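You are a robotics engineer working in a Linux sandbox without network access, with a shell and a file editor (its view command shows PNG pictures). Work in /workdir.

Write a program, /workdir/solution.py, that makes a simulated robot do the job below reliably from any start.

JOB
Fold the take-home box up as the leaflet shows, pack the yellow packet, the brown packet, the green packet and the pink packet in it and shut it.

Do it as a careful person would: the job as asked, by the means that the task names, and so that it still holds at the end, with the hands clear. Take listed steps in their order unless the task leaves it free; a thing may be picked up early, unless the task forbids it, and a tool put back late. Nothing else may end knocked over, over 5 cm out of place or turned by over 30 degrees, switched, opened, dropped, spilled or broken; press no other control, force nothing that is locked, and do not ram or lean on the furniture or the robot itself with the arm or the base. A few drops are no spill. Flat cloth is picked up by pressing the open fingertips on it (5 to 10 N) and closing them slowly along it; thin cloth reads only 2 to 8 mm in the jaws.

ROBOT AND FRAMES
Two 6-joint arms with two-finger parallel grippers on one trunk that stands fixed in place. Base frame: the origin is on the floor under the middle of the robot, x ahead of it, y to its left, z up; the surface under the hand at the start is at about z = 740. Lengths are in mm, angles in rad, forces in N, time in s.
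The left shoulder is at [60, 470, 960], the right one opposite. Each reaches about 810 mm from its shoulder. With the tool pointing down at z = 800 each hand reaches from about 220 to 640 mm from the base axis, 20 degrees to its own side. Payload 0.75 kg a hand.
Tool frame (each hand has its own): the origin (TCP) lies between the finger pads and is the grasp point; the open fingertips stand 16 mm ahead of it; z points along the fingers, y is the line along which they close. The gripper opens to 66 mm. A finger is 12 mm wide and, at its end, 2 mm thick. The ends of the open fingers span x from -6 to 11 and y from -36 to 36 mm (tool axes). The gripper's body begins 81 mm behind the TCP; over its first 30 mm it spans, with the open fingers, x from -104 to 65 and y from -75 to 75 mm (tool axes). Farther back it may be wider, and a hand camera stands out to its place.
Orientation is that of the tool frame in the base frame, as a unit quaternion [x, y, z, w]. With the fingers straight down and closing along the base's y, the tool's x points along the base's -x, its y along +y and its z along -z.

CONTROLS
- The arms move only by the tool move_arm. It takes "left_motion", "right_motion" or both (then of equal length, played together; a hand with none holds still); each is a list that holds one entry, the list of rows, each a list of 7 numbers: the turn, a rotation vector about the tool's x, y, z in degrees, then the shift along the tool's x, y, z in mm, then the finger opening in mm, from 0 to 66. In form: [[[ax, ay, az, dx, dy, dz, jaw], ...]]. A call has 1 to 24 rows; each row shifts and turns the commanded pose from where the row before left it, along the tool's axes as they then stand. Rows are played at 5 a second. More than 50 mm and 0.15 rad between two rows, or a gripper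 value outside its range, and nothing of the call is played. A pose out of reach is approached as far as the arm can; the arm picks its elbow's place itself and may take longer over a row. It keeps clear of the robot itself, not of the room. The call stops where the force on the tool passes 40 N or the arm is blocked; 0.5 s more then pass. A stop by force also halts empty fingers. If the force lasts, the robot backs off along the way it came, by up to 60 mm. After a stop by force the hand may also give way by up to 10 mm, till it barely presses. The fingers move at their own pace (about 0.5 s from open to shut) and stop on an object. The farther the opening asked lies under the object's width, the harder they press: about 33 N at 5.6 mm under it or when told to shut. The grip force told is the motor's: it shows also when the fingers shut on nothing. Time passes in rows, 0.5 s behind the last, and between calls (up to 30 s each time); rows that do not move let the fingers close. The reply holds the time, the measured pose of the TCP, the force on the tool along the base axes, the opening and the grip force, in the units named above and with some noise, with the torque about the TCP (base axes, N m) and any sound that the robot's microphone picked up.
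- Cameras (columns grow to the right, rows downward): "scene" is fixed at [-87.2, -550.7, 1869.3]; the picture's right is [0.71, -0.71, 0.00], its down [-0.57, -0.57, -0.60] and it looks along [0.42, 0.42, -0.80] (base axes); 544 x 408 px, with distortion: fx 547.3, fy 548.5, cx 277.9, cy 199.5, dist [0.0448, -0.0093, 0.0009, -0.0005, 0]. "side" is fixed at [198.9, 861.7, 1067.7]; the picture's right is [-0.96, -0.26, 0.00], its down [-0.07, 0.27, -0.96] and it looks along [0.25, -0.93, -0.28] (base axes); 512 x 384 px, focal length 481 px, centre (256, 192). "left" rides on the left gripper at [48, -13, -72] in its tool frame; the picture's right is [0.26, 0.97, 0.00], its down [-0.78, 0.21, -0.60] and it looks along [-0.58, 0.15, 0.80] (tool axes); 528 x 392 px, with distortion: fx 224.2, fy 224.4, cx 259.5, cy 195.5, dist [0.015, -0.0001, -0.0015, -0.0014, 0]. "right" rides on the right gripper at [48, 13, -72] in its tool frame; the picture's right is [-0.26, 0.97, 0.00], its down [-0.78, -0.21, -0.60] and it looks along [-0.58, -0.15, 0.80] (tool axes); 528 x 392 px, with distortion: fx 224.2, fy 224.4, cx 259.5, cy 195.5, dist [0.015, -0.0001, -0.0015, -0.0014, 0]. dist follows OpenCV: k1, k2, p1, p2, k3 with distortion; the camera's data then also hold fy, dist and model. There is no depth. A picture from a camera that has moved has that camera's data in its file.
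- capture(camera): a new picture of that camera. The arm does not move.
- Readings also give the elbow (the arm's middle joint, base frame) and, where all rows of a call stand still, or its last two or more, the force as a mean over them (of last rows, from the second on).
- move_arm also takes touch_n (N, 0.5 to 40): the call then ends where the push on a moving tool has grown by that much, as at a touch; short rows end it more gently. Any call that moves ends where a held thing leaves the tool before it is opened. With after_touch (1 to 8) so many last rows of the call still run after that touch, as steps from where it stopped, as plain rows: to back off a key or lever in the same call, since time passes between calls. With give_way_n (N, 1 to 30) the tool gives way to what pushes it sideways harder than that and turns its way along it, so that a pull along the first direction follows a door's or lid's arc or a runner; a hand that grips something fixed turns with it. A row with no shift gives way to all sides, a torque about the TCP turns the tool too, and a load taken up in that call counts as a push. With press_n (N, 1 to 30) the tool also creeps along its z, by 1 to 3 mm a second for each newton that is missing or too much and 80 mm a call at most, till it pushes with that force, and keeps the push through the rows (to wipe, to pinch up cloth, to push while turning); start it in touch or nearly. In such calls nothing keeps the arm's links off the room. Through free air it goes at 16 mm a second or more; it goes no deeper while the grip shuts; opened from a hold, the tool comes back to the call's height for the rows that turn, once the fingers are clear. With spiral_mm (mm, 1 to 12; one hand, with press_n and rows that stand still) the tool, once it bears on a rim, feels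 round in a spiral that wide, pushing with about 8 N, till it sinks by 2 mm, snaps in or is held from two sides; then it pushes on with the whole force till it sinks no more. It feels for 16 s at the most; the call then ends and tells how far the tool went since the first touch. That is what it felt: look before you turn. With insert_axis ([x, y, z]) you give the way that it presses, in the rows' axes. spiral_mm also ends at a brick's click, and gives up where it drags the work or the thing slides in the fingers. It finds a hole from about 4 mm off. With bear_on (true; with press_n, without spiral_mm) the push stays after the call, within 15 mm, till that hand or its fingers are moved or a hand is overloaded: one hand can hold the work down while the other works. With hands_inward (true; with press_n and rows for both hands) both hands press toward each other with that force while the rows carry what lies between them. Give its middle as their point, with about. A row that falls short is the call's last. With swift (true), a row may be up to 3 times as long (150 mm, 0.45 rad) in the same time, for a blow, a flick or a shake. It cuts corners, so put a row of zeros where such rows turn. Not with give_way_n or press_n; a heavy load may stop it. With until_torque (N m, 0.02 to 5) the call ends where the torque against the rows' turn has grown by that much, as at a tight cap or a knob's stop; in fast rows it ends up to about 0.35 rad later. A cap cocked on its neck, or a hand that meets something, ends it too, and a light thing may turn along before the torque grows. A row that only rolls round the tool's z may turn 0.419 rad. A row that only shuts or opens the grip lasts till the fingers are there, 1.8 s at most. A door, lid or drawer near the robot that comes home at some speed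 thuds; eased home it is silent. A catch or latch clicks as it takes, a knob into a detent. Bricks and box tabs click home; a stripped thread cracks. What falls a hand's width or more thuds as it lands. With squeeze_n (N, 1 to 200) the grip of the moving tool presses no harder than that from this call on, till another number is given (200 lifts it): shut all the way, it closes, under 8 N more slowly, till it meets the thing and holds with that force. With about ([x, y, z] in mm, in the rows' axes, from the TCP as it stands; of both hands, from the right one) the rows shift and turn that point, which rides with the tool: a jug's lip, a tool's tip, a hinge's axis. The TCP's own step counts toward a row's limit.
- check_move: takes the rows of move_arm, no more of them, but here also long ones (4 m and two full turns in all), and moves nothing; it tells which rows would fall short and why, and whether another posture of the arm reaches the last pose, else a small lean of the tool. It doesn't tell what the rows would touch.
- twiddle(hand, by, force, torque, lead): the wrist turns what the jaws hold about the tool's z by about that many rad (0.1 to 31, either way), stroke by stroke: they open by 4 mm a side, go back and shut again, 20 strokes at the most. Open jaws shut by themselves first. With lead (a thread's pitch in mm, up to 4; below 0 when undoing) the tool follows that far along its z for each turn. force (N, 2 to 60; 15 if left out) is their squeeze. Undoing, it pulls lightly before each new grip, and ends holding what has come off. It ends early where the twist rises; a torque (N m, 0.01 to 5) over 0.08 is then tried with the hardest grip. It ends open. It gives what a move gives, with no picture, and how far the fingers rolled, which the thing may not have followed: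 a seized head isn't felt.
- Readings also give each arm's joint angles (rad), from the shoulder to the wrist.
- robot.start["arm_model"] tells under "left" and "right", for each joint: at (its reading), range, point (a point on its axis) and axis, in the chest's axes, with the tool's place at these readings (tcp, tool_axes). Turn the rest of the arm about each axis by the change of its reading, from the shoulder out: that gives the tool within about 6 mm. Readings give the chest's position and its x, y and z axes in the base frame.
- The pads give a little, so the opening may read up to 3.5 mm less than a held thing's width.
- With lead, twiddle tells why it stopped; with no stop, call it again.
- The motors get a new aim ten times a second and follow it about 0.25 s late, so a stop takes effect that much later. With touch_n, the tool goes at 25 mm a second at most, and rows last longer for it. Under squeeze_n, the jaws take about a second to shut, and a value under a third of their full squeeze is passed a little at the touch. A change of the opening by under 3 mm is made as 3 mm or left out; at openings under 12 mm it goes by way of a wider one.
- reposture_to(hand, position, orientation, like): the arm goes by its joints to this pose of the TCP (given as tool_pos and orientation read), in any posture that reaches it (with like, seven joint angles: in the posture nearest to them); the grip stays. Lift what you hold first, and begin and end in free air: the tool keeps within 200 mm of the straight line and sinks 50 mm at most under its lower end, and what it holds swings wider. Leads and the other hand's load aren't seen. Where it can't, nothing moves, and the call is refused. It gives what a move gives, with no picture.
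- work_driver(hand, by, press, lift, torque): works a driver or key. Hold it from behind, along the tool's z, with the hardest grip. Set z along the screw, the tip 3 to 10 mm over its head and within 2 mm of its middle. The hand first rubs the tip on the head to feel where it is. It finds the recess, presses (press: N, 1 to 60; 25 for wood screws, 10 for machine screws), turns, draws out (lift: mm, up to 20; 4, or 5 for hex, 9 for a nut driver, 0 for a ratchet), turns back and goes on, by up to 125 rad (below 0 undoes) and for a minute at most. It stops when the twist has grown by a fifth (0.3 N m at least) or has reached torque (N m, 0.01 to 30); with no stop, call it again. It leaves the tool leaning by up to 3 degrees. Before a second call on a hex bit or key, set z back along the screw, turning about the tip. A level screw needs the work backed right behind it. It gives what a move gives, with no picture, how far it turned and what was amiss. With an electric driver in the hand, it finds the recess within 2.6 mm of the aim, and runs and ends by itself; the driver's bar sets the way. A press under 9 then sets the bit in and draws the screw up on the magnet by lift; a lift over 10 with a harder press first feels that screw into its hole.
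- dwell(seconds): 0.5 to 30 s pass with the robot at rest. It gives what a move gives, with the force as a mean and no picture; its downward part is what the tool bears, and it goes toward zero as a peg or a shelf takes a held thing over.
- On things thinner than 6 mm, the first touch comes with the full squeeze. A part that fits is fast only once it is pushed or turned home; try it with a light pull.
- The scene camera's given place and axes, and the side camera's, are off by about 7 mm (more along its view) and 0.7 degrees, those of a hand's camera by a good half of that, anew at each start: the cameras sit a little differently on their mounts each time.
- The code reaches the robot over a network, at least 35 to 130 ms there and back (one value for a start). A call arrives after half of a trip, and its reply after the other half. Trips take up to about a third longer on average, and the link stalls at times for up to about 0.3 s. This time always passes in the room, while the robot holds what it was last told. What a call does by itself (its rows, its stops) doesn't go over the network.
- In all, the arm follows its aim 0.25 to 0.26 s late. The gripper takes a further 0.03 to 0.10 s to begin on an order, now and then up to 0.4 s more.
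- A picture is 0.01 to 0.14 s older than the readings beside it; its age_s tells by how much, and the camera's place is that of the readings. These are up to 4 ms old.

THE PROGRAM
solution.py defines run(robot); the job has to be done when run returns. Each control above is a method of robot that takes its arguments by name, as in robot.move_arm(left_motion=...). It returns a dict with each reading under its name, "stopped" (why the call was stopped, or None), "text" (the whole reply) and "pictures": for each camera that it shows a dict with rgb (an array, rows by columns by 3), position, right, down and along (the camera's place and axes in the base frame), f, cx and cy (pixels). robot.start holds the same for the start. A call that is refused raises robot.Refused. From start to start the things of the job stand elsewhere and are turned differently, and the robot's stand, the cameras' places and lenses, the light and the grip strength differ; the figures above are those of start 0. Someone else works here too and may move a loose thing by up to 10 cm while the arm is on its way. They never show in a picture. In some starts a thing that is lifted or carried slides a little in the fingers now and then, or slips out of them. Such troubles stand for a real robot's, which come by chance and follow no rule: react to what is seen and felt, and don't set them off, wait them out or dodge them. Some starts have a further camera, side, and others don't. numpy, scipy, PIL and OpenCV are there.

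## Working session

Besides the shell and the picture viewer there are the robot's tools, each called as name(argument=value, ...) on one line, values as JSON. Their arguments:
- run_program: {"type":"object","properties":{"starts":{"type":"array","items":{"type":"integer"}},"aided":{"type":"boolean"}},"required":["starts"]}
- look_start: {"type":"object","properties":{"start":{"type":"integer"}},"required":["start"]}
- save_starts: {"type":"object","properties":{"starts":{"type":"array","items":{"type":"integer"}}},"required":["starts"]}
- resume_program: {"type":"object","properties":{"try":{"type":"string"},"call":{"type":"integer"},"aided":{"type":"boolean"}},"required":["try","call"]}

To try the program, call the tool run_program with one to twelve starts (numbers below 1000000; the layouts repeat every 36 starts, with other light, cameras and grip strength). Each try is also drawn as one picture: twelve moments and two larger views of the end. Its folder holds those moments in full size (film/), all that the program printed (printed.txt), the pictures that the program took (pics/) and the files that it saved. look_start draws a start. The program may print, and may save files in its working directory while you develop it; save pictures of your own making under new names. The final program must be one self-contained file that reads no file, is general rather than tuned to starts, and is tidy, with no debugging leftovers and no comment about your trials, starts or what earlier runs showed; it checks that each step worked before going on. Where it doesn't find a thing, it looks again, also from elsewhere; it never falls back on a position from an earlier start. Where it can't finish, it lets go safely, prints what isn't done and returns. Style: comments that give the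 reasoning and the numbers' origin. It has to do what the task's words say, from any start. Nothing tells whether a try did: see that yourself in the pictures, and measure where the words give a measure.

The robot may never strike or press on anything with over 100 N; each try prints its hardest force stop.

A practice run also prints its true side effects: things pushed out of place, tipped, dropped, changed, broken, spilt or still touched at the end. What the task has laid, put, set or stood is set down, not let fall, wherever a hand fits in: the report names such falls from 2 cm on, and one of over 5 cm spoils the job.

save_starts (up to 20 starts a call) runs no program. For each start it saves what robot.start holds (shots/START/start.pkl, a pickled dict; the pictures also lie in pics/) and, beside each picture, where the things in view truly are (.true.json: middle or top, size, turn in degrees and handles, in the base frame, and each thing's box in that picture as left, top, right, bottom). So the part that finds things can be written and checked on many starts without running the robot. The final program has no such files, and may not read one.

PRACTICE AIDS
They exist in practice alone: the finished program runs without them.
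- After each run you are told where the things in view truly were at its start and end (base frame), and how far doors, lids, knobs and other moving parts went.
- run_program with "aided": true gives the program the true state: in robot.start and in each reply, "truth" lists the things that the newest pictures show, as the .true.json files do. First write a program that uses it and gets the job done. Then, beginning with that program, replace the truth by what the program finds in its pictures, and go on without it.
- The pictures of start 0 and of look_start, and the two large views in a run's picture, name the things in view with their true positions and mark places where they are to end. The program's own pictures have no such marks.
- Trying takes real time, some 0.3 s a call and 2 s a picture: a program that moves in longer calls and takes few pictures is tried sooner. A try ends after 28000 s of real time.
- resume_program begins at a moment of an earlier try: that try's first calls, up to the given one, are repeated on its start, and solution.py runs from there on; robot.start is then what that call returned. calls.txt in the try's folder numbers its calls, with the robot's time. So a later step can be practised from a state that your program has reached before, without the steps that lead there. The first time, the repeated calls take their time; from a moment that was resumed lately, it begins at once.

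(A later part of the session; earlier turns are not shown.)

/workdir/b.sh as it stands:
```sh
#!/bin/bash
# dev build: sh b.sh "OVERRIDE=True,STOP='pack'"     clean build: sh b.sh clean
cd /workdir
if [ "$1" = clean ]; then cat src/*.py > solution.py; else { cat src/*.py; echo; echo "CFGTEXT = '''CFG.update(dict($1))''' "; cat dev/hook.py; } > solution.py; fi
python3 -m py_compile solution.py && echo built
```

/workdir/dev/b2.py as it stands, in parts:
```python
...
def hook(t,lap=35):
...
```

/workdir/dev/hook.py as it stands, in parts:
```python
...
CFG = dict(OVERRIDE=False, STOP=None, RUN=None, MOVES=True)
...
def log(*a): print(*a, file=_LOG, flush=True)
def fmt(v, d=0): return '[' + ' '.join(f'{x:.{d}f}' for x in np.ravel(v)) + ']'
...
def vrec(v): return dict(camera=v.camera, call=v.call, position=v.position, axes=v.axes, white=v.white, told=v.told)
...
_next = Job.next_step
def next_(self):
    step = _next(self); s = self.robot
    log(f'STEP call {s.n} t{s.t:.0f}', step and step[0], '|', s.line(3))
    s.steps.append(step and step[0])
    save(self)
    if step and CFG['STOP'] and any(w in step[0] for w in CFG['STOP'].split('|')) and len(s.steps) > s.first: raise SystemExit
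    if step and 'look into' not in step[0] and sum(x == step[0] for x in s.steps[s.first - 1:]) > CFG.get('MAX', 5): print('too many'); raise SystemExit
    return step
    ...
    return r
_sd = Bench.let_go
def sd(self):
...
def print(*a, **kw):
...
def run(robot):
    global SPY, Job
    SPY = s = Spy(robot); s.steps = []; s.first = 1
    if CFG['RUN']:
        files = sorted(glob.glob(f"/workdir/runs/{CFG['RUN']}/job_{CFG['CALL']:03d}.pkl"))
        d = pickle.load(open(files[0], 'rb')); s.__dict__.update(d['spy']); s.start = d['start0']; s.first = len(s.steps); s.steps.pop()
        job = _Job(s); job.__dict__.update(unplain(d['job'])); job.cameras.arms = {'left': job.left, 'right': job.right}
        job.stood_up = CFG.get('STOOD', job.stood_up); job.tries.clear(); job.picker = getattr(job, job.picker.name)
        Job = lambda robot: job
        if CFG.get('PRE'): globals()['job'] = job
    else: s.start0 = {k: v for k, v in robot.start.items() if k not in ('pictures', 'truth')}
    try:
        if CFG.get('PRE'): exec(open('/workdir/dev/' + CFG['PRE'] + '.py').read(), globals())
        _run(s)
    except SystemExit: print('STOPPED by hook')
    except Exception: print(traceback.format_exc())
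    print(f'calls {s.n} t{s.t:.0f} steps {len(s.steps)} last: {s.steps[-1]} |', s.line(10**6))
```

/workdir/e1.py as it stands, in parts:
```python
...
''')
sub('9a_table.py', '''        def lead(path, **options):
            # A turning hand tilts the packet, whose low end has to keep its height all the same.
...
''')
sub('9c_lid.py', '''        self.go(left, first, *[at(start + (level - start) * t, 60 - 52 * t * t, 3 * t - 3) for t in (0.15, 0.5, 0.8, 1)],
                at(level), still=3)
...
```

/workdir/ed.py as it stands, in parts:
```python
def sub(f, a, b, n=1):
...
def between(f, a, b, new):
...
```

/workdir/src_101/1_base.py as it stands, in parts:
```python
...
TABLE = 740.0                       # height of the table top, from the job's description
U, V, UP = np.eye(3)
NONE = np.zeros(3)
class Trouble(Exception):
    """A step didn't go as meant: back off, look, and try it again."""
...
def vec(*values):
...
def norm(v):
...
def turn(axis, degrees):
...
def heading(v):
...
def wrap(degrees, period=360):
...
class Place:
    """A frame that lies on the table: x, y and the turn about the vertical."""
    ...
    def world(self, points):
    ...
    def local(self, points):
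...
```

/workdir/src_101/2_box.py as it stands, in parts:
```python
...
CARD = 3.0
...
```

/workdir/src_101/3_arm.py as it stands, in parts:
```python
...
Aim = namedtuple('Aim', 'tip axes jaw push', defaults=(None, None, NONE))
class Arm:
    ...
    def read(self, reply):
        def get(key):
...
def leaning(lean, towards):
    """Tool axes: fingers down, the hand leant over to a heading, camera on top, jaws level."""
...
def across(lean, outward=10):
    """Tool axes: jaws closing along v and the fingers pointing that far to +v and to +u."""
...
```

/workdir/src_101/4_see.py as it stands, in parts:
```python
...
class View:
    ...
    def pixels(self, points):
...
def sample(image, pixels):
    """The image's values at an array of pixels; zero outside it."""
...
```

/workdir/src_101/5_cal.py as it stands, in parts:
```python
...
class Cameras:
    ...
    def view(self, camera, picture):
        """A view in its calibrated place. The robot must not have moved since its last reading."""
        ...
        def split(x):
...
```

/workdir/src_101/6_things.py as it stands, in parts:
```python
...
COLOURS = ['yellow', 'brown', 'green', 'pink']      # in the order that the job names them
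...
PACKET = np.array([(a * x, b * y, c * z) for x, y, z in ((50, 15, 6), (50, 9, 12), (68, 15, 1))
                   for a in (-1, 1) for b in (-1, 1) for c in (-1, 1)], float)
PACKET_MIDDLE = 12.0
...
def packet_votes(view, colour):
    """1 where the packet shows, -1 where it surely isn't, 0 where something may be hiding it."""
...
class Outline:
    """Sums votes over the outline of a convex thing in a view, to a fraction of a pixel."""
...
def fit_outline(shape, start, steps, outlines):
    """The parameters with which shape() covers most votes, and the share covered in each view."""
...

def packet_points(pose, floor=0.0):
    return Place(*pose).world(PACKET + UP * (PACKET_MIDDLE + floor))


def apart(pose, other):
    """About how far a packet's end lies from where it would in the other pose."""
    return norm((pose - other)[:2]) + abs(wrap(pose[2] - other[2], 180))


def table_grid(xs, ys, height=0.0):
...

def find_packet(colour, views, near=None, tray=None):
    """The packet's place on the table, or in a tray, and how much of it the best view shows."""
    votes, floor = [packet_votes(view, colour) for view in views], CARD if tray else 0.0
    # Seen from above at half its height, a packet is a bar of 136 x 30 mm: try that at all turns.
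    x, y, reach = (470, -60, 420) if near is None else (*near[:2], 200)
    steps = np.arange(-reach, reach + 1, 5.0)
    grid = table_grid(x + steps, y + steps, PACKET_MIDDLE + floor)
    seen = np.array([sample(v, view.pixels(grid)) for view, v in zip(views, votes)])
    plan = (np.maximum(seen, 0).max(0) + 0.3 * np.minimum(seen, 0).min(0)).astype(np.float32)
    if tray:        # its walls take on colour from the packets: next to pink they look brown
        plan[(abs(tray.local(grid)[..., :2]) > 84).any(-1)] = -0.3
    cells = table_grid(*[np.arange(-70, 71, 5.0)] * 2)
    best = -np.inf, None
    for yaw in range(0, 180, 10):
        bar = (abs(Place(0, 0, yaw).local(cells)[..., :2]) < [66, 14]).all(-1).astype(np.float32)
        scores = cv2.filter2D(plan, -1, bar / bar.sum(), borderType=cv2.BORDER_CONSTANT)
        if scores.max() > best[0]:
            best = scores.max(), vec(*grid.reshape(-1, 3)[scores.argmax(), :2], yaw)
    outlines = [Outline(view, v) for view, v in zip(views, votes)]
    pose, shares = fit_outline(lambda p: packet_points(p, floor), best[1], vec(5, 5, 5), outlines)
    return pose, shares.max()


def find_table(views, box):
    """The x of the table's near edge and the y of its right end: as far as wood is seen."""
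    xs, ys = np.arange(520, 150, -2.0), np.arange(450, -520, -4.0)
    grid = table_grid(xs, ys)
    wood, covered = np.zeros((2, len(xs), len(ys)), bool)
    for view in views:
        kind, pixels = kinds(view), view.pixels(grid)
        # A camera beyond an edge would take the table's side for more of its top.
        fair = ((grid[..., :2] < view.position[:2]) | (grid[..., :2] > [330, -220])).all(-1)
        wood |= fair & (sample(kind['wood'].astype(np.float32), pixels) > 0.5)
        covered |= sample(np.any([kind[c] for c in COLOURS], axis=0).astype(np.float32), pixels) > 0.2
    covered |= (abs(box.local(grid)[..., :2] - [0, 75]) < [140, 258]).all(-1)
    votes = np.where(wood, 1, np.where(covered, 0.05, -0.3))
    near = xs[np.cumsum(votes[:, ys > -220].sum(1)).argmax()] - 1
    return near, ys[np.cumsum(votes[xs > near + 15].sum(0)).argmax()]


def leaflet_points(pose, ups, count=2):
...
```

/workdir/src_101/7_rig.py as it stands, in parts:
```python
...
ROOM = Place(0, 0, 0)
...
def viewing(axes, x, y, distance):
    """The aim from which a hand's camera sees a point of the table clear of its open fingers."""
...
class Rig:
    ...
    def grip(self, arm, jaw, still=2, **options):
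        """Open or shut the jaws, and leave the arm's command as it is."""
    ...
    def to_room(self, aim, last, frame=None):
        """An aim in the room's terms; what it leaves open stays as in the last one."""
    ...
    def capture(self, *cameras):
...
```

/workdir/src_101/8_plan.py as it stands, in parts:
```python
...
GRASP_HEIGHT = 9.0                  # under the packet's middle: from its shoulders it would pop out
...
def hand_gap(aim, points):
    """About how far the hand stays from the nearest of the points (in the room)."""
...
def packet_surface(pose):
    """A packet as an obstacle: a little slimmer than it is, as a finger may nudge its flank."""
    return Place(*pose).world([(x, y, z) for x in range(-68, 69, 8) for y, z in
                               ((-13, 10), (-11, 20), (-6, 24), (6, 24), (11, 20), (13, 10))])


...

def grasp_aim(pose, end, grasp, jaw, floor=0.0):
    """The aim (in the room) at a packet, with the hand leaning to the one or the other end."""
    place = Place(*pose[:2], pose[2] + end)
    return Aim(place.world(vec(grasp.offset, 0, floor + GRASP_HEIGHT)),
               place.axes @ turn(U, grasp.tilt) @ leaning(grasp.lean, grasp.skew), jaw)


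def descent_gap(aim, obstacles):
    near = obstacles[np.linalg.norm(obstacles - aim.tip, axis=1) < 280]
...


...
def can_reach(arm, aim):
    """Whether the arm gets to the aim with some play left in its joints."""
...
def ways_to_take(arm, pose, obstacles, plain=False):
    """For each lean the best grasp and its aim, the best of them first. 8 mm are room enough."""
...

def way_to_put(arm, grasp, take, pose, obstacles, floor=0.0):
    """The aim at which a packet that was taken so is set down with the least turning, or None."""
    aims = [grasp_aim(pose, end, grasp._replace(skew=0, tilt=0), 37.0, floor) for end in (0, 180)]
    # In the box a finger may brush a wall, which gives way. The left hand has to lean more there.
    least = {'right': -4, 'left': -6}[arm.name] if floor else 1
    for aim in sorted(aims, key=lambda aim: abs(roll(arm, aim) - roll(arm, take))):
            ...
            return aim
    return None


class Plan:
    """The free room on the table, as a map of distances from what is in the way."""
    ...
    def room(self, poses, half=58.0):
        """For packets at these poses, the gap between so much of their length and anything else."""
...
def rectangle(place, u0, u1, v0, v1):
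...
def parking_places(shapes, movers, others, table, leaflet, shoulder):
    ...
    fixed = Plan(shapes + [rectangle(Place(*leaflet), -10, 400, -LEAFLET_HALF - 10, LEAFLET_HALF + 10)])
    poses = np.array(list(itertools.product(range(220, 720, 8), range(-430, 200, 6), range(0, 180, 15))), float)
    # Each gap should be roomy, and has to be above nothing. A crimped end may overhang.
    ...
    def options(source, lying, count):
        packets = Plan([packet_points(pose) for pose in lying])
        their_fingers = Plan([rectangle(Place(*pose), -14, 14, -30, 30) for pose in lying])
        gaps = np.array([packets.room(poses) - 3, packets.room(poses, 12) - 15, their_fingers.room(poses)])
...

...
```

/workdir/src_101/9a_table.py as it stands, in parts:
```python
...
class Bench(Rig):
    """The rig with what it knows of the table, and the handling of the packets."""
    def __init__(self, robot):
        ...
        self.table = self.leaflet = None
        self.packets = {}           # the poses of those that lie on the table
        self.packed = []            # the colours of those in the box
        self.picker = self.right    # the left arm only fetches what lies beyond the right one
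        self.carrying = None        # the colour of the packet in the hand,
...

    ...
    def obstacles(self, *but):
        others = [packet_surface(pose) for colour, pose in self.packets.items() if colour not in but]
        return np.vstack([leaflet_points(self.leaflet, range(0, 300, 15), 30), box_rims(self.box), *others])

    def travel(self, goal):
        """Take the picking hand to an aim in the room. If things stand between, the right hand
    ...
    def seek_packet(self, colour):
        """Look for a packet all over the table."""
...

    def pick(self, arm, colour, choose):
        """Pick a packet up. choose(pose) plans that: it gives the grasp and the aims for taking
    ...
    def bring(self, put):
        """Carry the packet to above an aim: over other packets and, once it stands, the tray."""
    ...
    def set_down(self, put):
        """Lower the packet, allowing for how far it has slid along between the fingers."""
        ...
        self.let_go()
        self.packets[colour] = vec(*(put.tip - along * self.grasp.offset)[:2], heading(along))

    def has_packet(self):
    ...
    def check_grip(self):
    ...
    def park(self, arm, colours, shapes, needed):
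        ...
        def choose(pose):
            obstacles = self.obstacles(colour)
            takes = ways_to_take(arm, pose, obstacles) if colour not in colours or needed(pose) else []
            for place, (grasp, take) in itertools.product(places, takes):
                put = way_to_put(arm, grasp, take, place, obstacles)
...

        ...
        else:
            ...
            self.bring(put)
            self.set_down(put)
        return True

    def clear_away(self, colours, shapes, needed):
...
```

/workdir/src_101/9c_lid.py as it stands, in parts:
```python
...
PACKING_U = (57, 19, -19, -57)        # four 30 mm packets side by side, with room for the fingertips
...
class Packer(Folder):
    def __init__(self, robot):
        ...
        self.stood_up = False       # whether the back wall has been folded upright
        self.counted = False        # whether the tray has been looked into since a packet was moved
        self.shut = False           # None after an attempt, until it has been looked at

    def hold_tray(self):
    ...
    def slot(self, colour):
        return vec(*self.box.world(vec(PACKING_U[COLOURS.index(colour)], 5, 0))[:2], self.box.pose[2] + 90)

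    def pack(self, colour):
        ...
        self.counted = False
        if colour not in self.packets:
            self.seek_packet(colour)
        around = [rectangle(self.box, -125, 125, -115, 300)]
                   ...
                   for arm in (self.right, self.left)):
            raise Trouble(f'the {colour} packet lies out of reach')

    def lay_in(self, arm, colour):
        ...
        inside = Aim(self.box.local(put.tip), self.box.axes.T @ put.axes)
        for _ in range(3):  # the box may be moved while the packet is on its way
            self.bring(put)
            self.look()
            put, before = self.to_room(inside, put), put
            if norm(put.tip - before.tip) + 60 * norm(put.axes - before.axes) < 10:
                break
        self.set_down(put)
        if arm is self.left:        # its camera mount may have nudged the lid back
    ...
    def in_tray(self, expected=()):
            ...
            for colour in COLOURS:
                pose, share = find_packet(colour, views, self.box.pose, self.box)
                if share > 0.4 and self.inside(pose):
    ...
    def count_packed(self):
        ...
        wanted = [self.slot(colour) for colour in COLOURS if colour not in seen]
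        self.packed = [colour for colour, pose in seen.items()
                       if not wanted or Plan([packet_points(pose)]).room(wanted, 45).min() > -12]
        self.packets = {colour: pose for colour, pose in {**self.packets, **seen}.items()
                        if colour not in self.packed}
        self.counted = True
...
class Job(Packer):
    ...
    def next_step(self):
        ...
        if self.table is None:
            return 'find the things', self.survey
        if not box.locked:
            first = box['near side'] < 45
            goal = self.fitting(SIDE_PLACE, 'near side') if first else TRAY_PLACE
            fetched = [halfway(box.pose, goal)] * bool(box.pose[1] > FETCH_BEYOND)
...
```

```bash
cd /workdir && grep -n "obstacles" src/9b_fold.py; cat > e.py <<'EOF'
from ed import sub, between
f='6_things.py'
between(f,'def packet_points(pose, floor=0.0):','def apart(', '''def packet_points(pose, points=PACKET):
    """Points that are given from a packet's middle, in the room. Its pose is x, y, its turn, how
    far what it lies on lifts it off the table, and its pitch."""
    return Place(*pose[:3]).world(points @ turn(V, pose[4]).T + UP * (PACKET_MIDDLE + pose[3]))


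''')
between(f,'def find_packet(','def find_table(', '''def find_packet(colour, views, near=None, tray=None):
    """The packet's pose, and how much of it the best view shows. It is taken to lie flat on the
    table, or else as high and as pitched as the pose that it should be near."""
    votes = [packet_votes(view, colour) for view in views]
    # Seen from above at half its height, a packet is a bar of 136 x 30 mm: try that at all turns.
    x, y, turned, lift, pitch = (470, -60, 90, 0, 0) if near is None else near
    steps = np.arange(-420, 421, 5.0) if near is None else np.arange(-200, 201, 5.0)
    grid = table_grid(x + steps, y + steps, PACKET_MIDDLE + lift)
    seen = np.array([sample(v, view.pixels(grid)) for view, v in zip(views, votes)])
    plan = (np.maximum(seen, 0).max(0) + 0.3 * np.minimum(seen, 0).min(0)).astype(np.float32)
    if tray:        # its walls take on colour from the packets: next to pink they look brown
        plan[(abs(tray.local(grid)[..., :2]) > 84).any(-1)] = -0.3
    cells = table_grid(*[np.arange(-70, 71, 5.0)] * 2)
    best = -np.inf, None
    for yaw in turned + np.arange(-90, 90, 10):
        bar = (abs(Place(0, 0, yaw).local(cells)[..., :2]) < [66, 14]).all(-1).astype(np.float32)
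        scores = cv2.filter2D(plan, -1, bar / bar.sum(), borderType=cv2.BORDER_CONSTANT)
        if scores.max() > best[0]:
            best = scores.max(), vec(*grid.reshape(-1, 3)[scores.argmax(), :2], yaw)
    outlines = [Outline(view, v) for view, v in zip(views, votes)]
    place, shares = fit_outline(lambda p: packet_points((*p, lift, pitch)), best[1], vec(5, 5, 5), outlines)
    return vec(*place, lift, pitch), shares.max()


def find_fallen_packet(colour, views, near):
    """As find_packet, but it may lie on something or lean against it. The views must differ."""
    outlines = [Outline(view, packet_votes(view, colour)) for view in views]
    fits = []
    for lift in (0, 20, 40):
        pose = find_packet(colour, views, vec(*near[:3], lift, 0))[0]
        for _ in range(2):
            pose, shares = fit_outline(packet_points, pose, vec(5, 5, 5, 8, 8), outlines)
        fits.append((pose, shares))
    pose, shares = max(fits, key=lambda fit: fit[1].sum())
    if pose[3] < 7:
        return find_packet(colour, views, vec(*pose[:3], 0, 0))
    return pose, shares.max()


''')
f='8_plan.py'
sub(f,'''    return Place(*pose).world([(x, y, z) for x in range(-68, 69, 8) for y, z in
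                               ((-13, 10), (-11, 20), (-6, 24), (6, 24), (11, 20), (13, 10))])''',
'''    return packet_points(pose, vec(*[(x, y, z) for x in range(-68, 69, 8) for y, z in
                                     ((-13, -2), (-11, 8), (-6, 12), (6, 12), (11, 8), (13, -2))]))''')
between(f,'def grasp_aim(','def descent_gap(', '''def grasp_aim(pose, end, grasp, jaw):
    """The aim (in the room) at a packet, with the hand leaning to the one or the other end."""
    ended = turn(UP, end)
    return Aim(packet_points(pose, ended @ vec(grasp.offset, 0, GRASP_HEIGHT - PACKET_MIDDLE)),
               turn(UP, pose[2]) @ turn(V, pose[4]) @ ended @ turn(U, grasp.tilt) @ leaning(grasp.lean, grasp.skew), jaw)


''')
sub(f,'def way_to_put(arm, grasp, take, pose, obstacles, floor=0.0):','def way_to_put(arm, grasp, take, pose, obstacles):')
sub(f,'37.0, floor) for end','37.0) for end')
sub(f,"[arm.name] if floor else 1","[arm.name] if pose[3] else 1")
sub(f,"    poses = np.array(list(itertools.product(range(220, 720, 8), range(-430, 200, 6), range(0, 180, 15))), float)",
      "    poses = vec(*itertools.product(range(220, 720, 8), range(-430, 200, 6), range(0, 180, 15), [0], [0]))")
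sub(f,"rectangle(Place(*pose), -14, 14, -30, 30)","rectangle(Place(*pose[:3]), -14, 14, -30, 30)")
f='9a_table.py'
sub(f,'''        self.packets = {}           # the poses of those that lie on the table
        self.packed = []            # the colours of those in the box
''','''        self.packets = {}           # by colour, the poses of those that are still to be packed
        self.packed = {}            # and of those in the box
        self.stray = None           # the colour of one that left the hand in the course of some trouble
''')
sub(f,"for colour, pose in self.packets.items() if colour not in but]","for colour, pose in (self.packets | self.packed).items() if colour not in but]")
sub(f,'''    def pick(self, arm, colour, choose):''','''    def find_stray(self):
        """A packet that has slipped out may have come to rest on another one or on the tray's
        rim. How high and how pitched it lies shows only from several sides."""
        colour, self.picker = self.stray, self.right
        views = self.capture('scene', 'left', 'right')
        for axes in (across(0, -10), across(0, 20), leaning(45, -90)):
            aim = self.to_room(viewing(axes, *self.packets[colour][:2], 280), self.right.aim, ROOM)
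            if can_reach(self.right, aim) and hand_gap(aim, self.obstacles()) > 25:
                self.travel(aim)
                views += self.capture('right')
        self.stray = None
        self.packets[colour], share = find_fallen_packet(colour, views, self.packets[colour])
        if share < 0.4:
            self.seek_packet(colour)

    def pick(self, arm, colour, choose):''')
sub(f,"[:2], heading(along))","[:2], heading(along), 0, 0)")
f='9c_lid.py'
sub(f,"        return vec(*self.box.world(vec(PACKING_U[COLOURS.index(colour)], 5, 0))[:2], self.box.pose[2] + 90)",
"""        x, y, _ = self.box.world(vec(PACKING_U[COLOURS.index(colour)], 5, 0))
        return vec(x, y, self.box.pose[2] + 90, CARD, 0)""")
sub(f,'''        self.counted = False
        if colour not in self.packets:
            self.seek_packet(colour)''','''        if colour not in self.packets:
            self.seek_packet(colour)''')
sub(f,'''            raise Trouble(f'the {colour} packet lies out of reach')''','''            self.counted = False        # it may be wedged in the tray, and do as it lies
            raise Trouble(f'the {colour} packet lies out of reach')''')
sub(f,'''            obstacles = self.obstacles(colour)
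            for grasp, take in ways_to_take(arm, pose, obstacles, plain=True):
                put = way_to_put(arm, grasp, take, self.slot(colour), obstacles, CARD)''','''            for grasp, take in ways_to_take(arm, pose, self.obstacles(colour), plain=True):
                put = way_to_put(arm, grasp, take, self.slot(colour), self.obstacles(*COLOURS))''')
sub(f,'''        self.set_down(put)
        if arm is self.left:''','''        self.set_down(put)
        self.counted = False
        if arm is self.left:''')
sub(f,"find_packet(colour, views, self.box.pose, self.box)","find_packet(colour, views, vec(*self.box.pose, CARD, 0), self.box)")
sub(f,'''        self.packed = [colour for colour, pose in seen.items()
                       if not wanted or Plan([packet_points(pose)]).room(wanted, 45).min() > -12]
        self.packets = {colour: pose for colour, pose in {**self.packets, **seen}.items()
                        if colour not in self.packed}''','''        self.packed = {colour: pose for colour, pose in seen.items()
                       if not wanted or Plan([packet_points(pose)]).room(wanted, 45).min() > -12}
        self.packets = {colour: pose for colour, pose in (self.packets | seen).items() if colour not in self.packed}''')
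sub(f,'''            return 'find the things', self.survey
''','''            return 'find the things', self.survey
        if self.stray:
            return f'find the {self.stray} packet again', self.find_stray
''')
sub(f,'''        for _ in range(3):
            try:
                if self.has_packet():
                    self.bring(self.taken)
                    self.set_down(self.taken)
                self.carrying = None
''','''        self.stray = self.carrying or self.stray
        for _ in range(3):
            try:
                if self.has_packet():
                    self.bring(self.taken)
                    self.set_down(self.taken)
                elif self.carrying:     # it has fallen somewhere below
                    self.packets[self.carrying] = vec(*self.picker.pose()[0][:2], 0, 0, 0)
                    self.carrying = None
''')
sub(f,"# whether the tray has been looked into since a packet was moved","# whether the tray has been looked into since a packet was laid in")
EOF
python3 e.py && python3 chk.py; python3 --version; grep -n "|" src/*.py | grep -v "|=" | head
```

```text
unknown set()
unused {'run'}
unused attrs set()
unknown self. set()
lines 2539 longer than 120: 1
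Python 3.13.15
src/4_see.py:91:    keep = cut | ((facing * dots(parent, sight) < 0) & (dots(inner, parent) < 0.85))
src/4_see.py:284:    firm = (guess == 0) | np.isin(NAMES, list(LOCKED)) & box.locked     # never bent, or held fast
src/6_things.py:144:        fair = ((grid[..., :2] < view.position[:2]) | (grid[..., :2] > [330, -220])).all(-1)
src/9a_table.py:122:        others = [packet_surface(pose) for colour, pose in (self.packets | self.packed).items() if colour not in but]
src/9c_lid.py:201:        self.packets = {colour: pose for colour, pose in (self.packets | seen).items() if colour not in self.packed}
```

```bash
cd /workdir && python3 - <<'EOF'
s=open('dev/hook.py').read()
s=s.replace("        job.stood_up = CFG.get(","""        job.packets = {c: np.r_[p, 0, 0][:5] for c, p in job.packets.items()}
        if type(job.packed) is list: job.packed = {c: job.slot(c) for c in job.packed}
        job.stood_up = CFG.get(""")
s=s.replace("_sd = Bench.let_go","""_ff = find_fallen_packet
def find_fallen_packet(colour, views, near):
    global find_packet
    keep, find_packet = find_packet, _fp; t0 = time.process_time()
    r = _ff(colour, views, near); find_packet = keep; P = [p[1] for p in SPY.packets]
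    t = min(P, key=lambda p: norm(np.subtract(p['centre'], packet_points(r[0], NONE)))) if P else None
    pickle.dump(dict(views=[vrec(v) for v in views], near=near, got=r, truth=t, all=P, box=(JOB.box.pose, JOB.box.angles)), open(f'ff_{SPY.n:03d}_{colour}.pkl', 'wb'))
    log('  FALLEN', SPY.n, colour, len(views), fmt(r[0]), '%.2f' % r[1], 'cpu%.1f' % (time.process_time() - t0), 'uv', fmt(JOB.box.local(packet_points(r[0], NONE))[:2]), t and 'err%s lift%.0f tilt%d' % (fmt([*(packet_points(r[0], NONE) - t['centre']), wrap(r[0][2] - t['yaw'], 180)]), t['centre'][2] - TABLE - 12, t['tilt']))
    return r
_sd = Bench.let_go""")
s=s.replace("    step = _next(self); s = self.robot\n","    step = _next(self); s = self.robot; globals()['JOB'] = self\n")
open('dev/hook.py','w').write(s)
EOF
cat > dev/drop.py <<'EOF'
# forced drops: CFG['DROPS'] = how many; each at a random place along the last part of the way
import random
_bring = Bench.bring; DROPS = {}; RNG = random.Random(CFG.get('SEED', 0) + int(abs(s.start['left_tool_pos'][0]) * 10) + s.n)
def bring_(self, put):
    c = self.carrying; inbox = self.box.locked and (abs(self.box.local(put.tip)[:2]) < 90).all()
    if not inbox or c not in CFG.get('WHICH', COLOURS) or DROPS.get(c, 0) >= CFG.get('DROPS', 1) or put is self.taken: return _bring(self, put)
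    DROPS[c] = DROPS.get(c, 0) + 1; self.tries.clear()
    u, v, yaw = RNG.uniform(-30, 70), RNG.uniform(*CFG.get('VS', (-150, 0))), RNG.uniform(-35, 35)
    _bring(self, put._replace(tip=self.box.world(vec(u, v, 0)), axes=turn(UP, yaw) @ put.axes))
    log('  DROP', c, fmt([u, v, yaw]))
    self.grip(self.picker, 50, still=4); self.grip(self.picker, 0, still=4); self.check_grip()
Bench.bring = bring_
EOF
python3 lg.py 094_start148 | grep STEP | tail -14; python3 - <<'EOF'
import glob,re
for r in sorted(glob.glob('/workdir/runs/09[3-6]_*')):
    try: L=[l for l in open(r+'/log.txt') if l.startswith('STEP')]
    except: continue
    print(r.split('/')[-1], [(re.search(r'call (\d+)',l)[1], l.split('|')[0].split()[6]) for l in L if 'pack the' in l][:6])
EOF
```

```text
STEP call 431 t756 raise the lid 
STEP call 450 t793 raise the lid 
STEP call 459 t815 look into the tray 
STEP call 464 t825 pack the yellow packet 
STEP call 483 t862 look into the tray 
STEP call 487 t865 pack the brown packet 
STEP call 504 t889 look into the tray 
STEP call 508 t891 pack the green packet 
STEP call 526 t920 look into the tray 
STEP call 531 t927 pack the pink packet 
STEP call 548 t950 look into the tray 
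STEP call 552 t953 shut the lid 
STEP call 577 t997 see whether the lid is shut 
STEP call 583 t1006 None 
093_start144 [('465', 'yellow'), ('488', 'brown'), ('510', 'green'), ('531', 'pink')]
094_start145 [('487', 'yellow'), ('510', 'brown'), ('532', 'green'), ('553', 'pink')]
094_start146 [('497', 'yellow'), ('519', 'brown'), ('541', 'green'), ('563', 'green'), ('584', 'pink')]
094_start147 []
094_start148 [('464', 'yellow'), ('487', 'brown'), ('508', 'green'), ('531', 'pink')]
094_start149 [('445', 'yellow'), ('468', 'brown'), ('491', 'brown'), ('514', 'green'), ('537', 'pink')]
094_start150 [('531', 'yellow'), ('553', 'brown'), ('574', 'green'), ('596', 'green'), ('619', 'pink')]
094_start151 [('504', 'yellow'), ('525', 'brown'), ('548', 'green'), ('569', 'pink')]
094_start152 [('531', 'yellow'), ('554', 'brown'), ('576', 'green'), ('597', 'pink')]
094_start153 [('512', 'yellow'), ('533', 'brown'), ('556', 'green'), ('578', 'pink')]
094_start154 [('487', 'yellow'), ('511', 'brown'), ('533', 'brown'), ('555', 'brown'), ('578', 'green'), ('601', 'pink')]
094_start155 []
094_start156 [('477', 'yellow'), ('498', 'brown'), ('520', 'green'), ('541', 'pink')]
095_start155 [('487', 'yellow')]
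096_start147 [('498', 'yellow'), ('519', 'brown'), ('541', 'green'), ('563', 'pink')]
096_start152 [('505', 'yellow'), ('528', 'brown'), ('550', 'green'), ('571', 'pink')]
```

```bash
cd /workdir && sh b.sh "RUN='094_start148',CALL=459,MAX=8,STOP='shut',PRE='drop',WHICH=['brown','pink']"
```

```text
built
```

resume_program(try="094_start148", call=459, aided=true)

```text
start 148: the program ran to its end; ended at 815 s after 0 calls; force stops 0; side effects: take home box is still touched; picture: runs/103_start148/film.png
truly, at the start (base frame, mm): take-home box middle [410.0, 18.0, 741.0], turned -13.0 degrees; packet middle [335.0, -197.0, 752.0], turned -43.0 degrees; take-home box inside top [411.0, 20.0, 743.0], turned -13.0 degrees; packet middle [651.0, -268.0, 752.0], turned 81.0 degrees; packet middle [486.0, -258.0, 752.0], turned 91.0 degrees; packet middle [561.0, -261.0, 752.0], turned -85.0 degrees; take-home box left side middle [300.0, 43.0, 741.0], turned to 0.0 degrees (shut 90.0, open 0.0); take-home box left back ear middle [324.0, 148.0, 741.0], turned to 0.0 degrees (shut 90.0, open 0.0); take-home box back wall middle [434.0, 123.0, 741.0], turned to -0.0 degrees (shut 90.0, open 0.0); take-home box left front ear middle [276.0, -65.0, 741.0], turned to -0.0 degrees (shut 90.0, open 0.0); take-home box front wall middle [386.0, -88.0, 741.0], turned to -0.0 degrees (shut 90.0, open 0.0); take-home box wall top middle [381.0, -112.0, 741.0], turned to -0.0 degrees (shut 90.0, open 0.0); take-home box right side middle [521.0, -7.0, 741.0], turned to 0.0 degrees (shut 90.0, open 0.0); take-home box inner wall middle [375.0, -136.0, 741.0], turned to 0.0 degrees (shut 90.0, open 0.0); take-home box right back ear middle [544.0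, 98.0, 741.0], turned to 0.0 degrees (shut 90.0, open 0.0); take-home box left lid wing middle [357.0, 250.0, 741.0], turned to 0.0 degrees (shut 90.0, open 0.0)
truly, at the end (base frame, mm): take-home box middle [393.0, -87.0, 741.0], turned -1.0 degrees; packet middle [333.0, -233.0, 752.0], turned -15.0 degrees; take-home box inside top [393.0, -86.0, 743.0], turned -1.0 degrees; packet middle [651.0, -268.0, 752.0], turned 81.0 degrees; packet middle [479.0, -266.0, 752.0], turned 119.0 degrees; packet middle [561.0, -261.0, 752.0], turned -85.0 degrees; take-home box back wall middle [394.0, 16.0, 755.0], turned to 40.0 degrees (shut 90.0, open 0.0); take-home box left side middle [302.0, -86.0, 763.0], turned to 89.9 degrees (shut 90.0, open 0.0); take-home box left back ear middle [327.0, -2.0, 763.0], turned to 85.9 degrees (shut 90.0, open 0.0); take-home box right back ear middle [461.0, -3.0, 763.0], turned to 85.6 degrees (shut 90.0, open 0.0); take-home box right side middle [485.0, -88.0, 763.0], turned to 89.9 degrees (shut 90.0, open 0.0); take-home box inner wall middle [392.0, -167.0, 764.0], turned to 98.2 degrees (shut 90.0, open 0.0); take-home box front wall middle [392.0, -174.0, 763.0], turned to 89.4 degrees (shut 90.0, open 0.0); take-home box wall top middle [392.0, -171.0, 785.0], turned to 80.7 degrees (shut 90.0, open 0.0); take-home box lid flap middle [396.0, 138.0, 906.0], turned to 56.7 degrees (shut 90.0, open 0.0); take-home box lid middle [395.0, 88.0, 829.0], turned to 7.5 degrees (shut 90.0, open 0.0)
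truly, parts that move: take-home box left side turns from 90 (shut) to 0 (open) degrees: 0 at the start, 0 to 89.9 on the way, 89.9 at the end; take-home box left back ear turns from 90 (shut) to 0 (open) degrees: 0 at the start, 0 to 85.9 on the way, 85.9 at the end; take-home box back wall turns from 90 (shut) to 0 (open) degrees: -0 at the start, -0 to 40 on the way, 40 at the end; take-home box left front ear turns from 90 (shut) to 0 (open) degrees: -0 at the start, -0 to -0 on the way, -0 at the end; take-home box front wall turns from 90 (shut) to 0 (open) degrees: -0 at the start, -0 to 89.4 on the way, 89.4 at the end; take-home box wall top turns from 90 (shut) to 0 (open) degrees: -0 at the start, -0 to 80.7 on the way, 80.7 at the end; take-home box right side turns from 90 (shut) to 0 (open) degrees: 0 at the start, 0 to 89.9 on the way, 89.9 at the end; take-home box inner wall turns from 90 (shut) to 0 (open) degrees: 0 at the start, 0 to 98.2 on the way, 98.2 at the end
Traceback (most recent call last):
  File "solution.py", line 2723, in run
    if CFG.get('PRE'): exec(open('/workdir/dev/' + CFG['PRE'] + '.py').read(), globals())
                       ~~~~^^^^^^^^^^^^^^^^^^^^^^^^^^^^^^^^^^^^^^^^^^^^^^^^^^^^^^^^^^^^^^
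  File "<string>", line 3, in <module>
NameError: name 's' is not defined. Did you mean: 'os'?

calls 459 t815 steps 29 last: raise the lid | T[393 -87 -1] ns=90 nfe=90 nbe=86 fs=90 ffe=90 fbe=86 fw=89 wt=81 iw=98 bw=40 l=8 nwg=90 fwg=94 fl=57
```

```bash
cd /workdir && sed -i "s/s.start\['left_tool_pos'\]/SPY.start['left_tool_pos']/; s/ + s.n)/ + SPY.n)/" dev/drop.py
```

```text
(no output)
```

resume_program(try="094_start148", call=459, aided=true)

```text
start 148: the program ran to its end; ended at 1044 s after 146 calls; force stops 0; side effects: none; picture: runs/104_start148/film.png
truly, at the start (base frame, mm): take-home box middle [410.0, 18.0, 741.0], turned -13.0 degrees; packet middle [335.0, -197.0, 752.0], turned -43.0 degrees; take-home box inside top [411.0, 20.0, 743.0], turned -13.0 degrees; packet middle [651.0, -268.0, 752.0], turned 81.0 degrees; packet middle [486.0, -258.0, 752.0], turned 91.0 degrees; packet middle [561.0, -261.0, 752.0], turned -85.0 degrees; take-home box left side middle [300.0, 43.0, 741.0], turned to 0.0 degrees (shut 90.0, open 0.0); take-home box left back ear middle [324.0, 148.0, 741.0], turned to 0.0 degrees (shut 90.0, open 0.0); take-home box back wall middle [434.0, 123.0, 741.0], turned to -0.0 degrees (shut 90.0, open 0.0); take-home box left front ear middle [276.0, -65.0, 741.0], turned to -0.0 degrees (shut 90.0, open 0.0); take-home box front wall middle [386.0, -88.0, 741.0], turned to -0.0 degrees (shut 90.0, open 0.0); take-home box wall top middle [381.0, -112.0, 741.0], turned to -0.0 degrees (shut 90.0, open 0.0); take-home box right side middle [521.0, -7.0, 741.0], turned to 0.0 degrees (shut 90.0, open 0.0); take-home box inner wall middle [375.0, -136.0, 741.0], turned to 0.0 degrees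 (shut 90.0, open 0.0); take-home box right back ear middle [544.0, 98.0, 741.0], turned to 0.0 degrees (shut 90.0, open 0.0); take-home box left lid wing middle [357.0, 250.0, 741.0], turned to 0.0 degrees (shut 90.0, open 0.0)
truly, at the end (base frame, mm): take-home box middle [396.0, -88.0, 741.0], turned -1.0 degrees; packet middle [460.0, -85.0, 755.0], turned -88.0 degrees; take-home box inside top [396.0, -86.0, 743.0], turned -1.0 degrees; packet middle [416.0, -83.0, 755.0], turned 90.0 degrees; packet middle [378.0, -85.0, 755.0], turned 89.0 degrees; packet middle [340.0, -82.0, 758.0], turned 89.0 degrees; take-home box lid flap middle [399.0, 140.0, 904.0], turned to 56.7 degrees (shut 90.0, open 0.0); take-home box wall top middle [394.0, -171.0, 785.0], turned to 80.7 degrees (shut 90.0, open 0.0); take-home box inner wall middle [394.0, -168.0, 764.0], turned to 98.2 degrees (shut 90.0, open 0.0); take-home box front wall middle [394.0, -175.0, 763.0], turned to 89.4 degrees (shut 90.0, open 0.0); take-home box left side middle [304.0, -87.0, 763.0], turned to 89.7 degrees (shut 90.0, open 0.0); take-home box right side middle [487.0, -89.0, 763.0], turned to 89.7 degrees (shut 90.0, open 0.0); take-home box lid middle [398.0, 88.0, 828.0], turned to 7.2 degrees (shut 90.0, open 0.0); take-home box left lid wing middle [311.0, 79.0, 841.0], turned to 90.1 degrees (shut 90.0, open 0.0); take-home box right lid wing middle [484.0, 77.0, 841.0], turned to 93.7 degrees (shut 90.0, open 0.0); take-home box left back ear middle [329.0, -2.0, 763.0], turned to 85.9 degrees (shut 90.0, open 0.0)
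truly, parts that move: take-home box left side turns from 90 (shut) to 0 (open) degrees: 0 at the start, 0 to 89.9 on the way, 89.7 at the end; take-home box left back ear turns from 90 (shut) to 0 (open) degrees: 0 at the start, 0 to 85.9 on the way, 85.9 at the end; take-home box back wall turns from 90 (shut) to 0 (open) degrees: -0 at the start, -0 to 40 on the way, 39.3 at the end; take-home box left front ear turns from 90 (shut) to 0 (open) degrees: -0 at the start, -0 to 89.5 on the way, 89.5 at the end; take-home box front wall turns from 90 (shut) to 0 (open) degrees: -0 at the start, -0 to 89.4 on the way, 89.4 at the end; take-home box wall top turns from 90 (shut) to 0 (open) degrees: -0 at the start, -0 to 80.7 on the way, 80.7 at the end; take-home box right side turns from 90 (shut) to 0 (open) degrees: 0 at the start, 0 to 89.9 on the way, 89.7 at the end; take-home box inner wall turns from 90 (shut) to 0 (open) degrees: 0 at the start, 0 to 98.2 on the way, 98.2 at the end
Trouble when trying to pack the brown packet: stopped in row 4 (right hand): the held thing left the tool; the commanded pose is now the measured one
Trouble when trying to pack the pink packet: the pink packet is not in the hand
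STOPPED by hook
calls 605 t1043 steps 43 last: shut the lid | T[396 -88 -1] ns=90 nfe=90 nbe=86 fs=90 ffe=90 fbe=85 fw=89 wt=81 iw=98 bw=39 l=7 nwg=90 fwg=94 fl=57
```

```bash
cd /workdir && grep -E "STEP|FALLEN|DROP|>>|SLIP" runs/104_start148/log.txt | cut -d'|' -f1 | cut -c1-170; python3 lg.py 104_start148 575 606 | cut -c1-190
```

```text
STEP call 459 t815 look into the tray 
STEP call 464 t819 pack the yellow packet 
  SLIP 480 Grasp(lean=10, skew=0, tilt=0, offset=0, opening=54)
STEP call 482 t850 look into the tray 
STEP call 487 t857 pack the brown packet 
>> Trouble when trying to pack the brown packet: stopped in row 4 (right hand): the held thing left the tool; the commanded pose is now the measured one
STEP call 502 t880 find the brown packet again 
  FALLEN 509 brown 5 [653 -256 60 0 0] 0.89 cpu2.1 uv [251 -178] err[7 12 0 1] lift0 tilt0
STEP call 509 t891 pack the brown packet 
  SLIP 524 Grasp(lean=30, skew=0, tilt=0, offset=0, opening=54)
STEP call 526 t916 look into the tray 
STEP call 531 t920 pack the green packet 
  SLIP 547 Grasp(lean=10, skew=0, tilt=0, offset=0, opening=54)
STEP call 549 t949 look into the tray 
STEP call 554 t956 pack the pink packet 
  DROP pink [35 -131 -30]
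>> Trouble when trying to pack the pink packet: the pink packet is not in the hand
STEP call 572 t986 find the pink packet again 
  FALLEN 581 pink 6 [436 -223 28 0 0] 0.89 cpu2.2 uv [35 -144] err[8 10 -3 2] lift3 tilt82
STEP call 581 t998 pack the pink packet 
  SLIP 597 Grasp(lean=20, skew=0, tilt=0, offset=0, opening=54)
STEP call 599 t1034 look into the tray 
STEP call 605 t1043 shut the lid 
>> STOPPED by hook
>> calls 605 t1043 steps 43 last: shut the lid 
576 t991 travel:1558 R[32 -147 183]d[0 -2 -1]F[-5 -2 -1]w64   
578 t994 travel:1558 R[-59 -145 160]d[1 0 -1]F[3 4 0]w64   
580 t998 travel:1558 R[34 -252 155]d[4 -1 5]F[1 0 2]w64   
  FALLEN 581 pink 6 [436 -223 28 0 0] 0.89 cpu2.2 uv [35 -144] err[8 10 -3 2] lift3 tilt82
STEP call 581 t998 pack the pink packet 
582 t1007 travel:1558 R[22 -198 137]d[8 -43 12]F[5 2 -2]w64   
583 t1012 travel:1558 R[15 -155 123]d[1 -1 -2]F[3 1 -1]w64   
  PACKET 584 pink [432 -225 28 0 0] 0.62 err[4 8 2] z15 tilt82
  PACKET 584 pink [432 -225 28 0 0] 0.62 err[4 8 2] z15 tilt82
585 t1014 travel:1558 R[30 -146 57]d[0 0 -2]F[-4 -2 1]w64   
  PACKET 586 pink [432 -226 28 0 0] 0.65 err[4 7 2] z15 tilt82
  PACKET 586 pink [432 -226 28 0 0] 0.65 err[4 7 2] z15 tilt82
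587 t1016 travel:1558 R[30 -148 38]d[0 -1 -1]F[2 1 2]w53   
588 t1018 pick:1624 R[31 -148 8]d[0 -1 -1]F[-4 -2 1]w53   
589 t1021 pick:1626 R[32 -147 8]d[1 0 -1]F[0 -1 2]w24   
590 t1023 bring:1634 R[32 -146 74]d[1 1 0]F[0 -1 -3]w24   P[7 4 7]/88/-1
591 t1028 travel:1558 R[-58 6 71]d[-1 1 -3]F[-4 -6 0]w24   P[-7 1 8]/87/0
  LOOK 594 q=0.63 [398.7 -78.7 0.0] err[1.7 9.3 1.0] 
596 t1030 set_down:1647 R[-57 3 43]d[0 -1 0]F[2 1 2]w24   P[-6 2 8]/88/-1
597 t1031 set_down:1648 R[-57 3 13]d[0 0 0]F[-2 -3 1]w24   P[-7 1 7]/88/-1
  SLIP 597 Grasp(lean=20, skew=0, tilt=0, offset=0, opening=54)
598 t1033 let_go:1663 R[-57 4 12]d[0 0 -1]F[-2 -2 1]w31 T[396 -88 -1]  P[-7 2 6]/82/0
599 t1034 let_go:1665 R[-57 4 79]d[0 0 -1]F[-1 -1 -2]w31   
STEP call 599 t1034 look into the tray 
600 t1036 hover:1449    
601 t1042 hover:1449 R[-8 -30 188]d[-8 7 -10]F[6 3 0]w63   
602 t1043 hover:1449 R[-3 -35 200]d[-3 2 2]F[6 4 0]w66   
  LOOK 605 q=0.58 [398.8 -79.5 0.1] err[2.8 8.5 0.7] l=6
  PACKET 605 pink [339 -81 93 0 0] 0.70 err[-1 1 4] z18 tilt82
  PACKET 605 yellow [462 -76 -86 3 0] 0.74 err[2 9 2] z15 tilt0
  PACKET 605 brown [417 -75 -89 3 0] 0.88 err[1 8 1] z15 tilt0
  PACKET 605 green [379 -76 -91 3 0] 0.96 err[1 9 0] z15 tilt0
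  PACKET 605 pink [337 -69 -90 3 0] 0.73 err[-3 13 1] z18 tilt82
STEP call 605 t1043 shut the lid 
>> STOPPED by hook
>> calls 605 t1043 steps 43 last: shut the lid | T[396 -88 -1] ns=90 nfe=90 nbe=86 fs=90 ffe=90 fbe=85 fw=89 wt=81 iw=98 bw=39 l=7 nwg=90 fwg=94 fl=57
```

```bash
cd /workdir
sh b.sh "MAX=20,PRE='drop',DROPS=2,VS=(-140,0)"
```

```text
built
```

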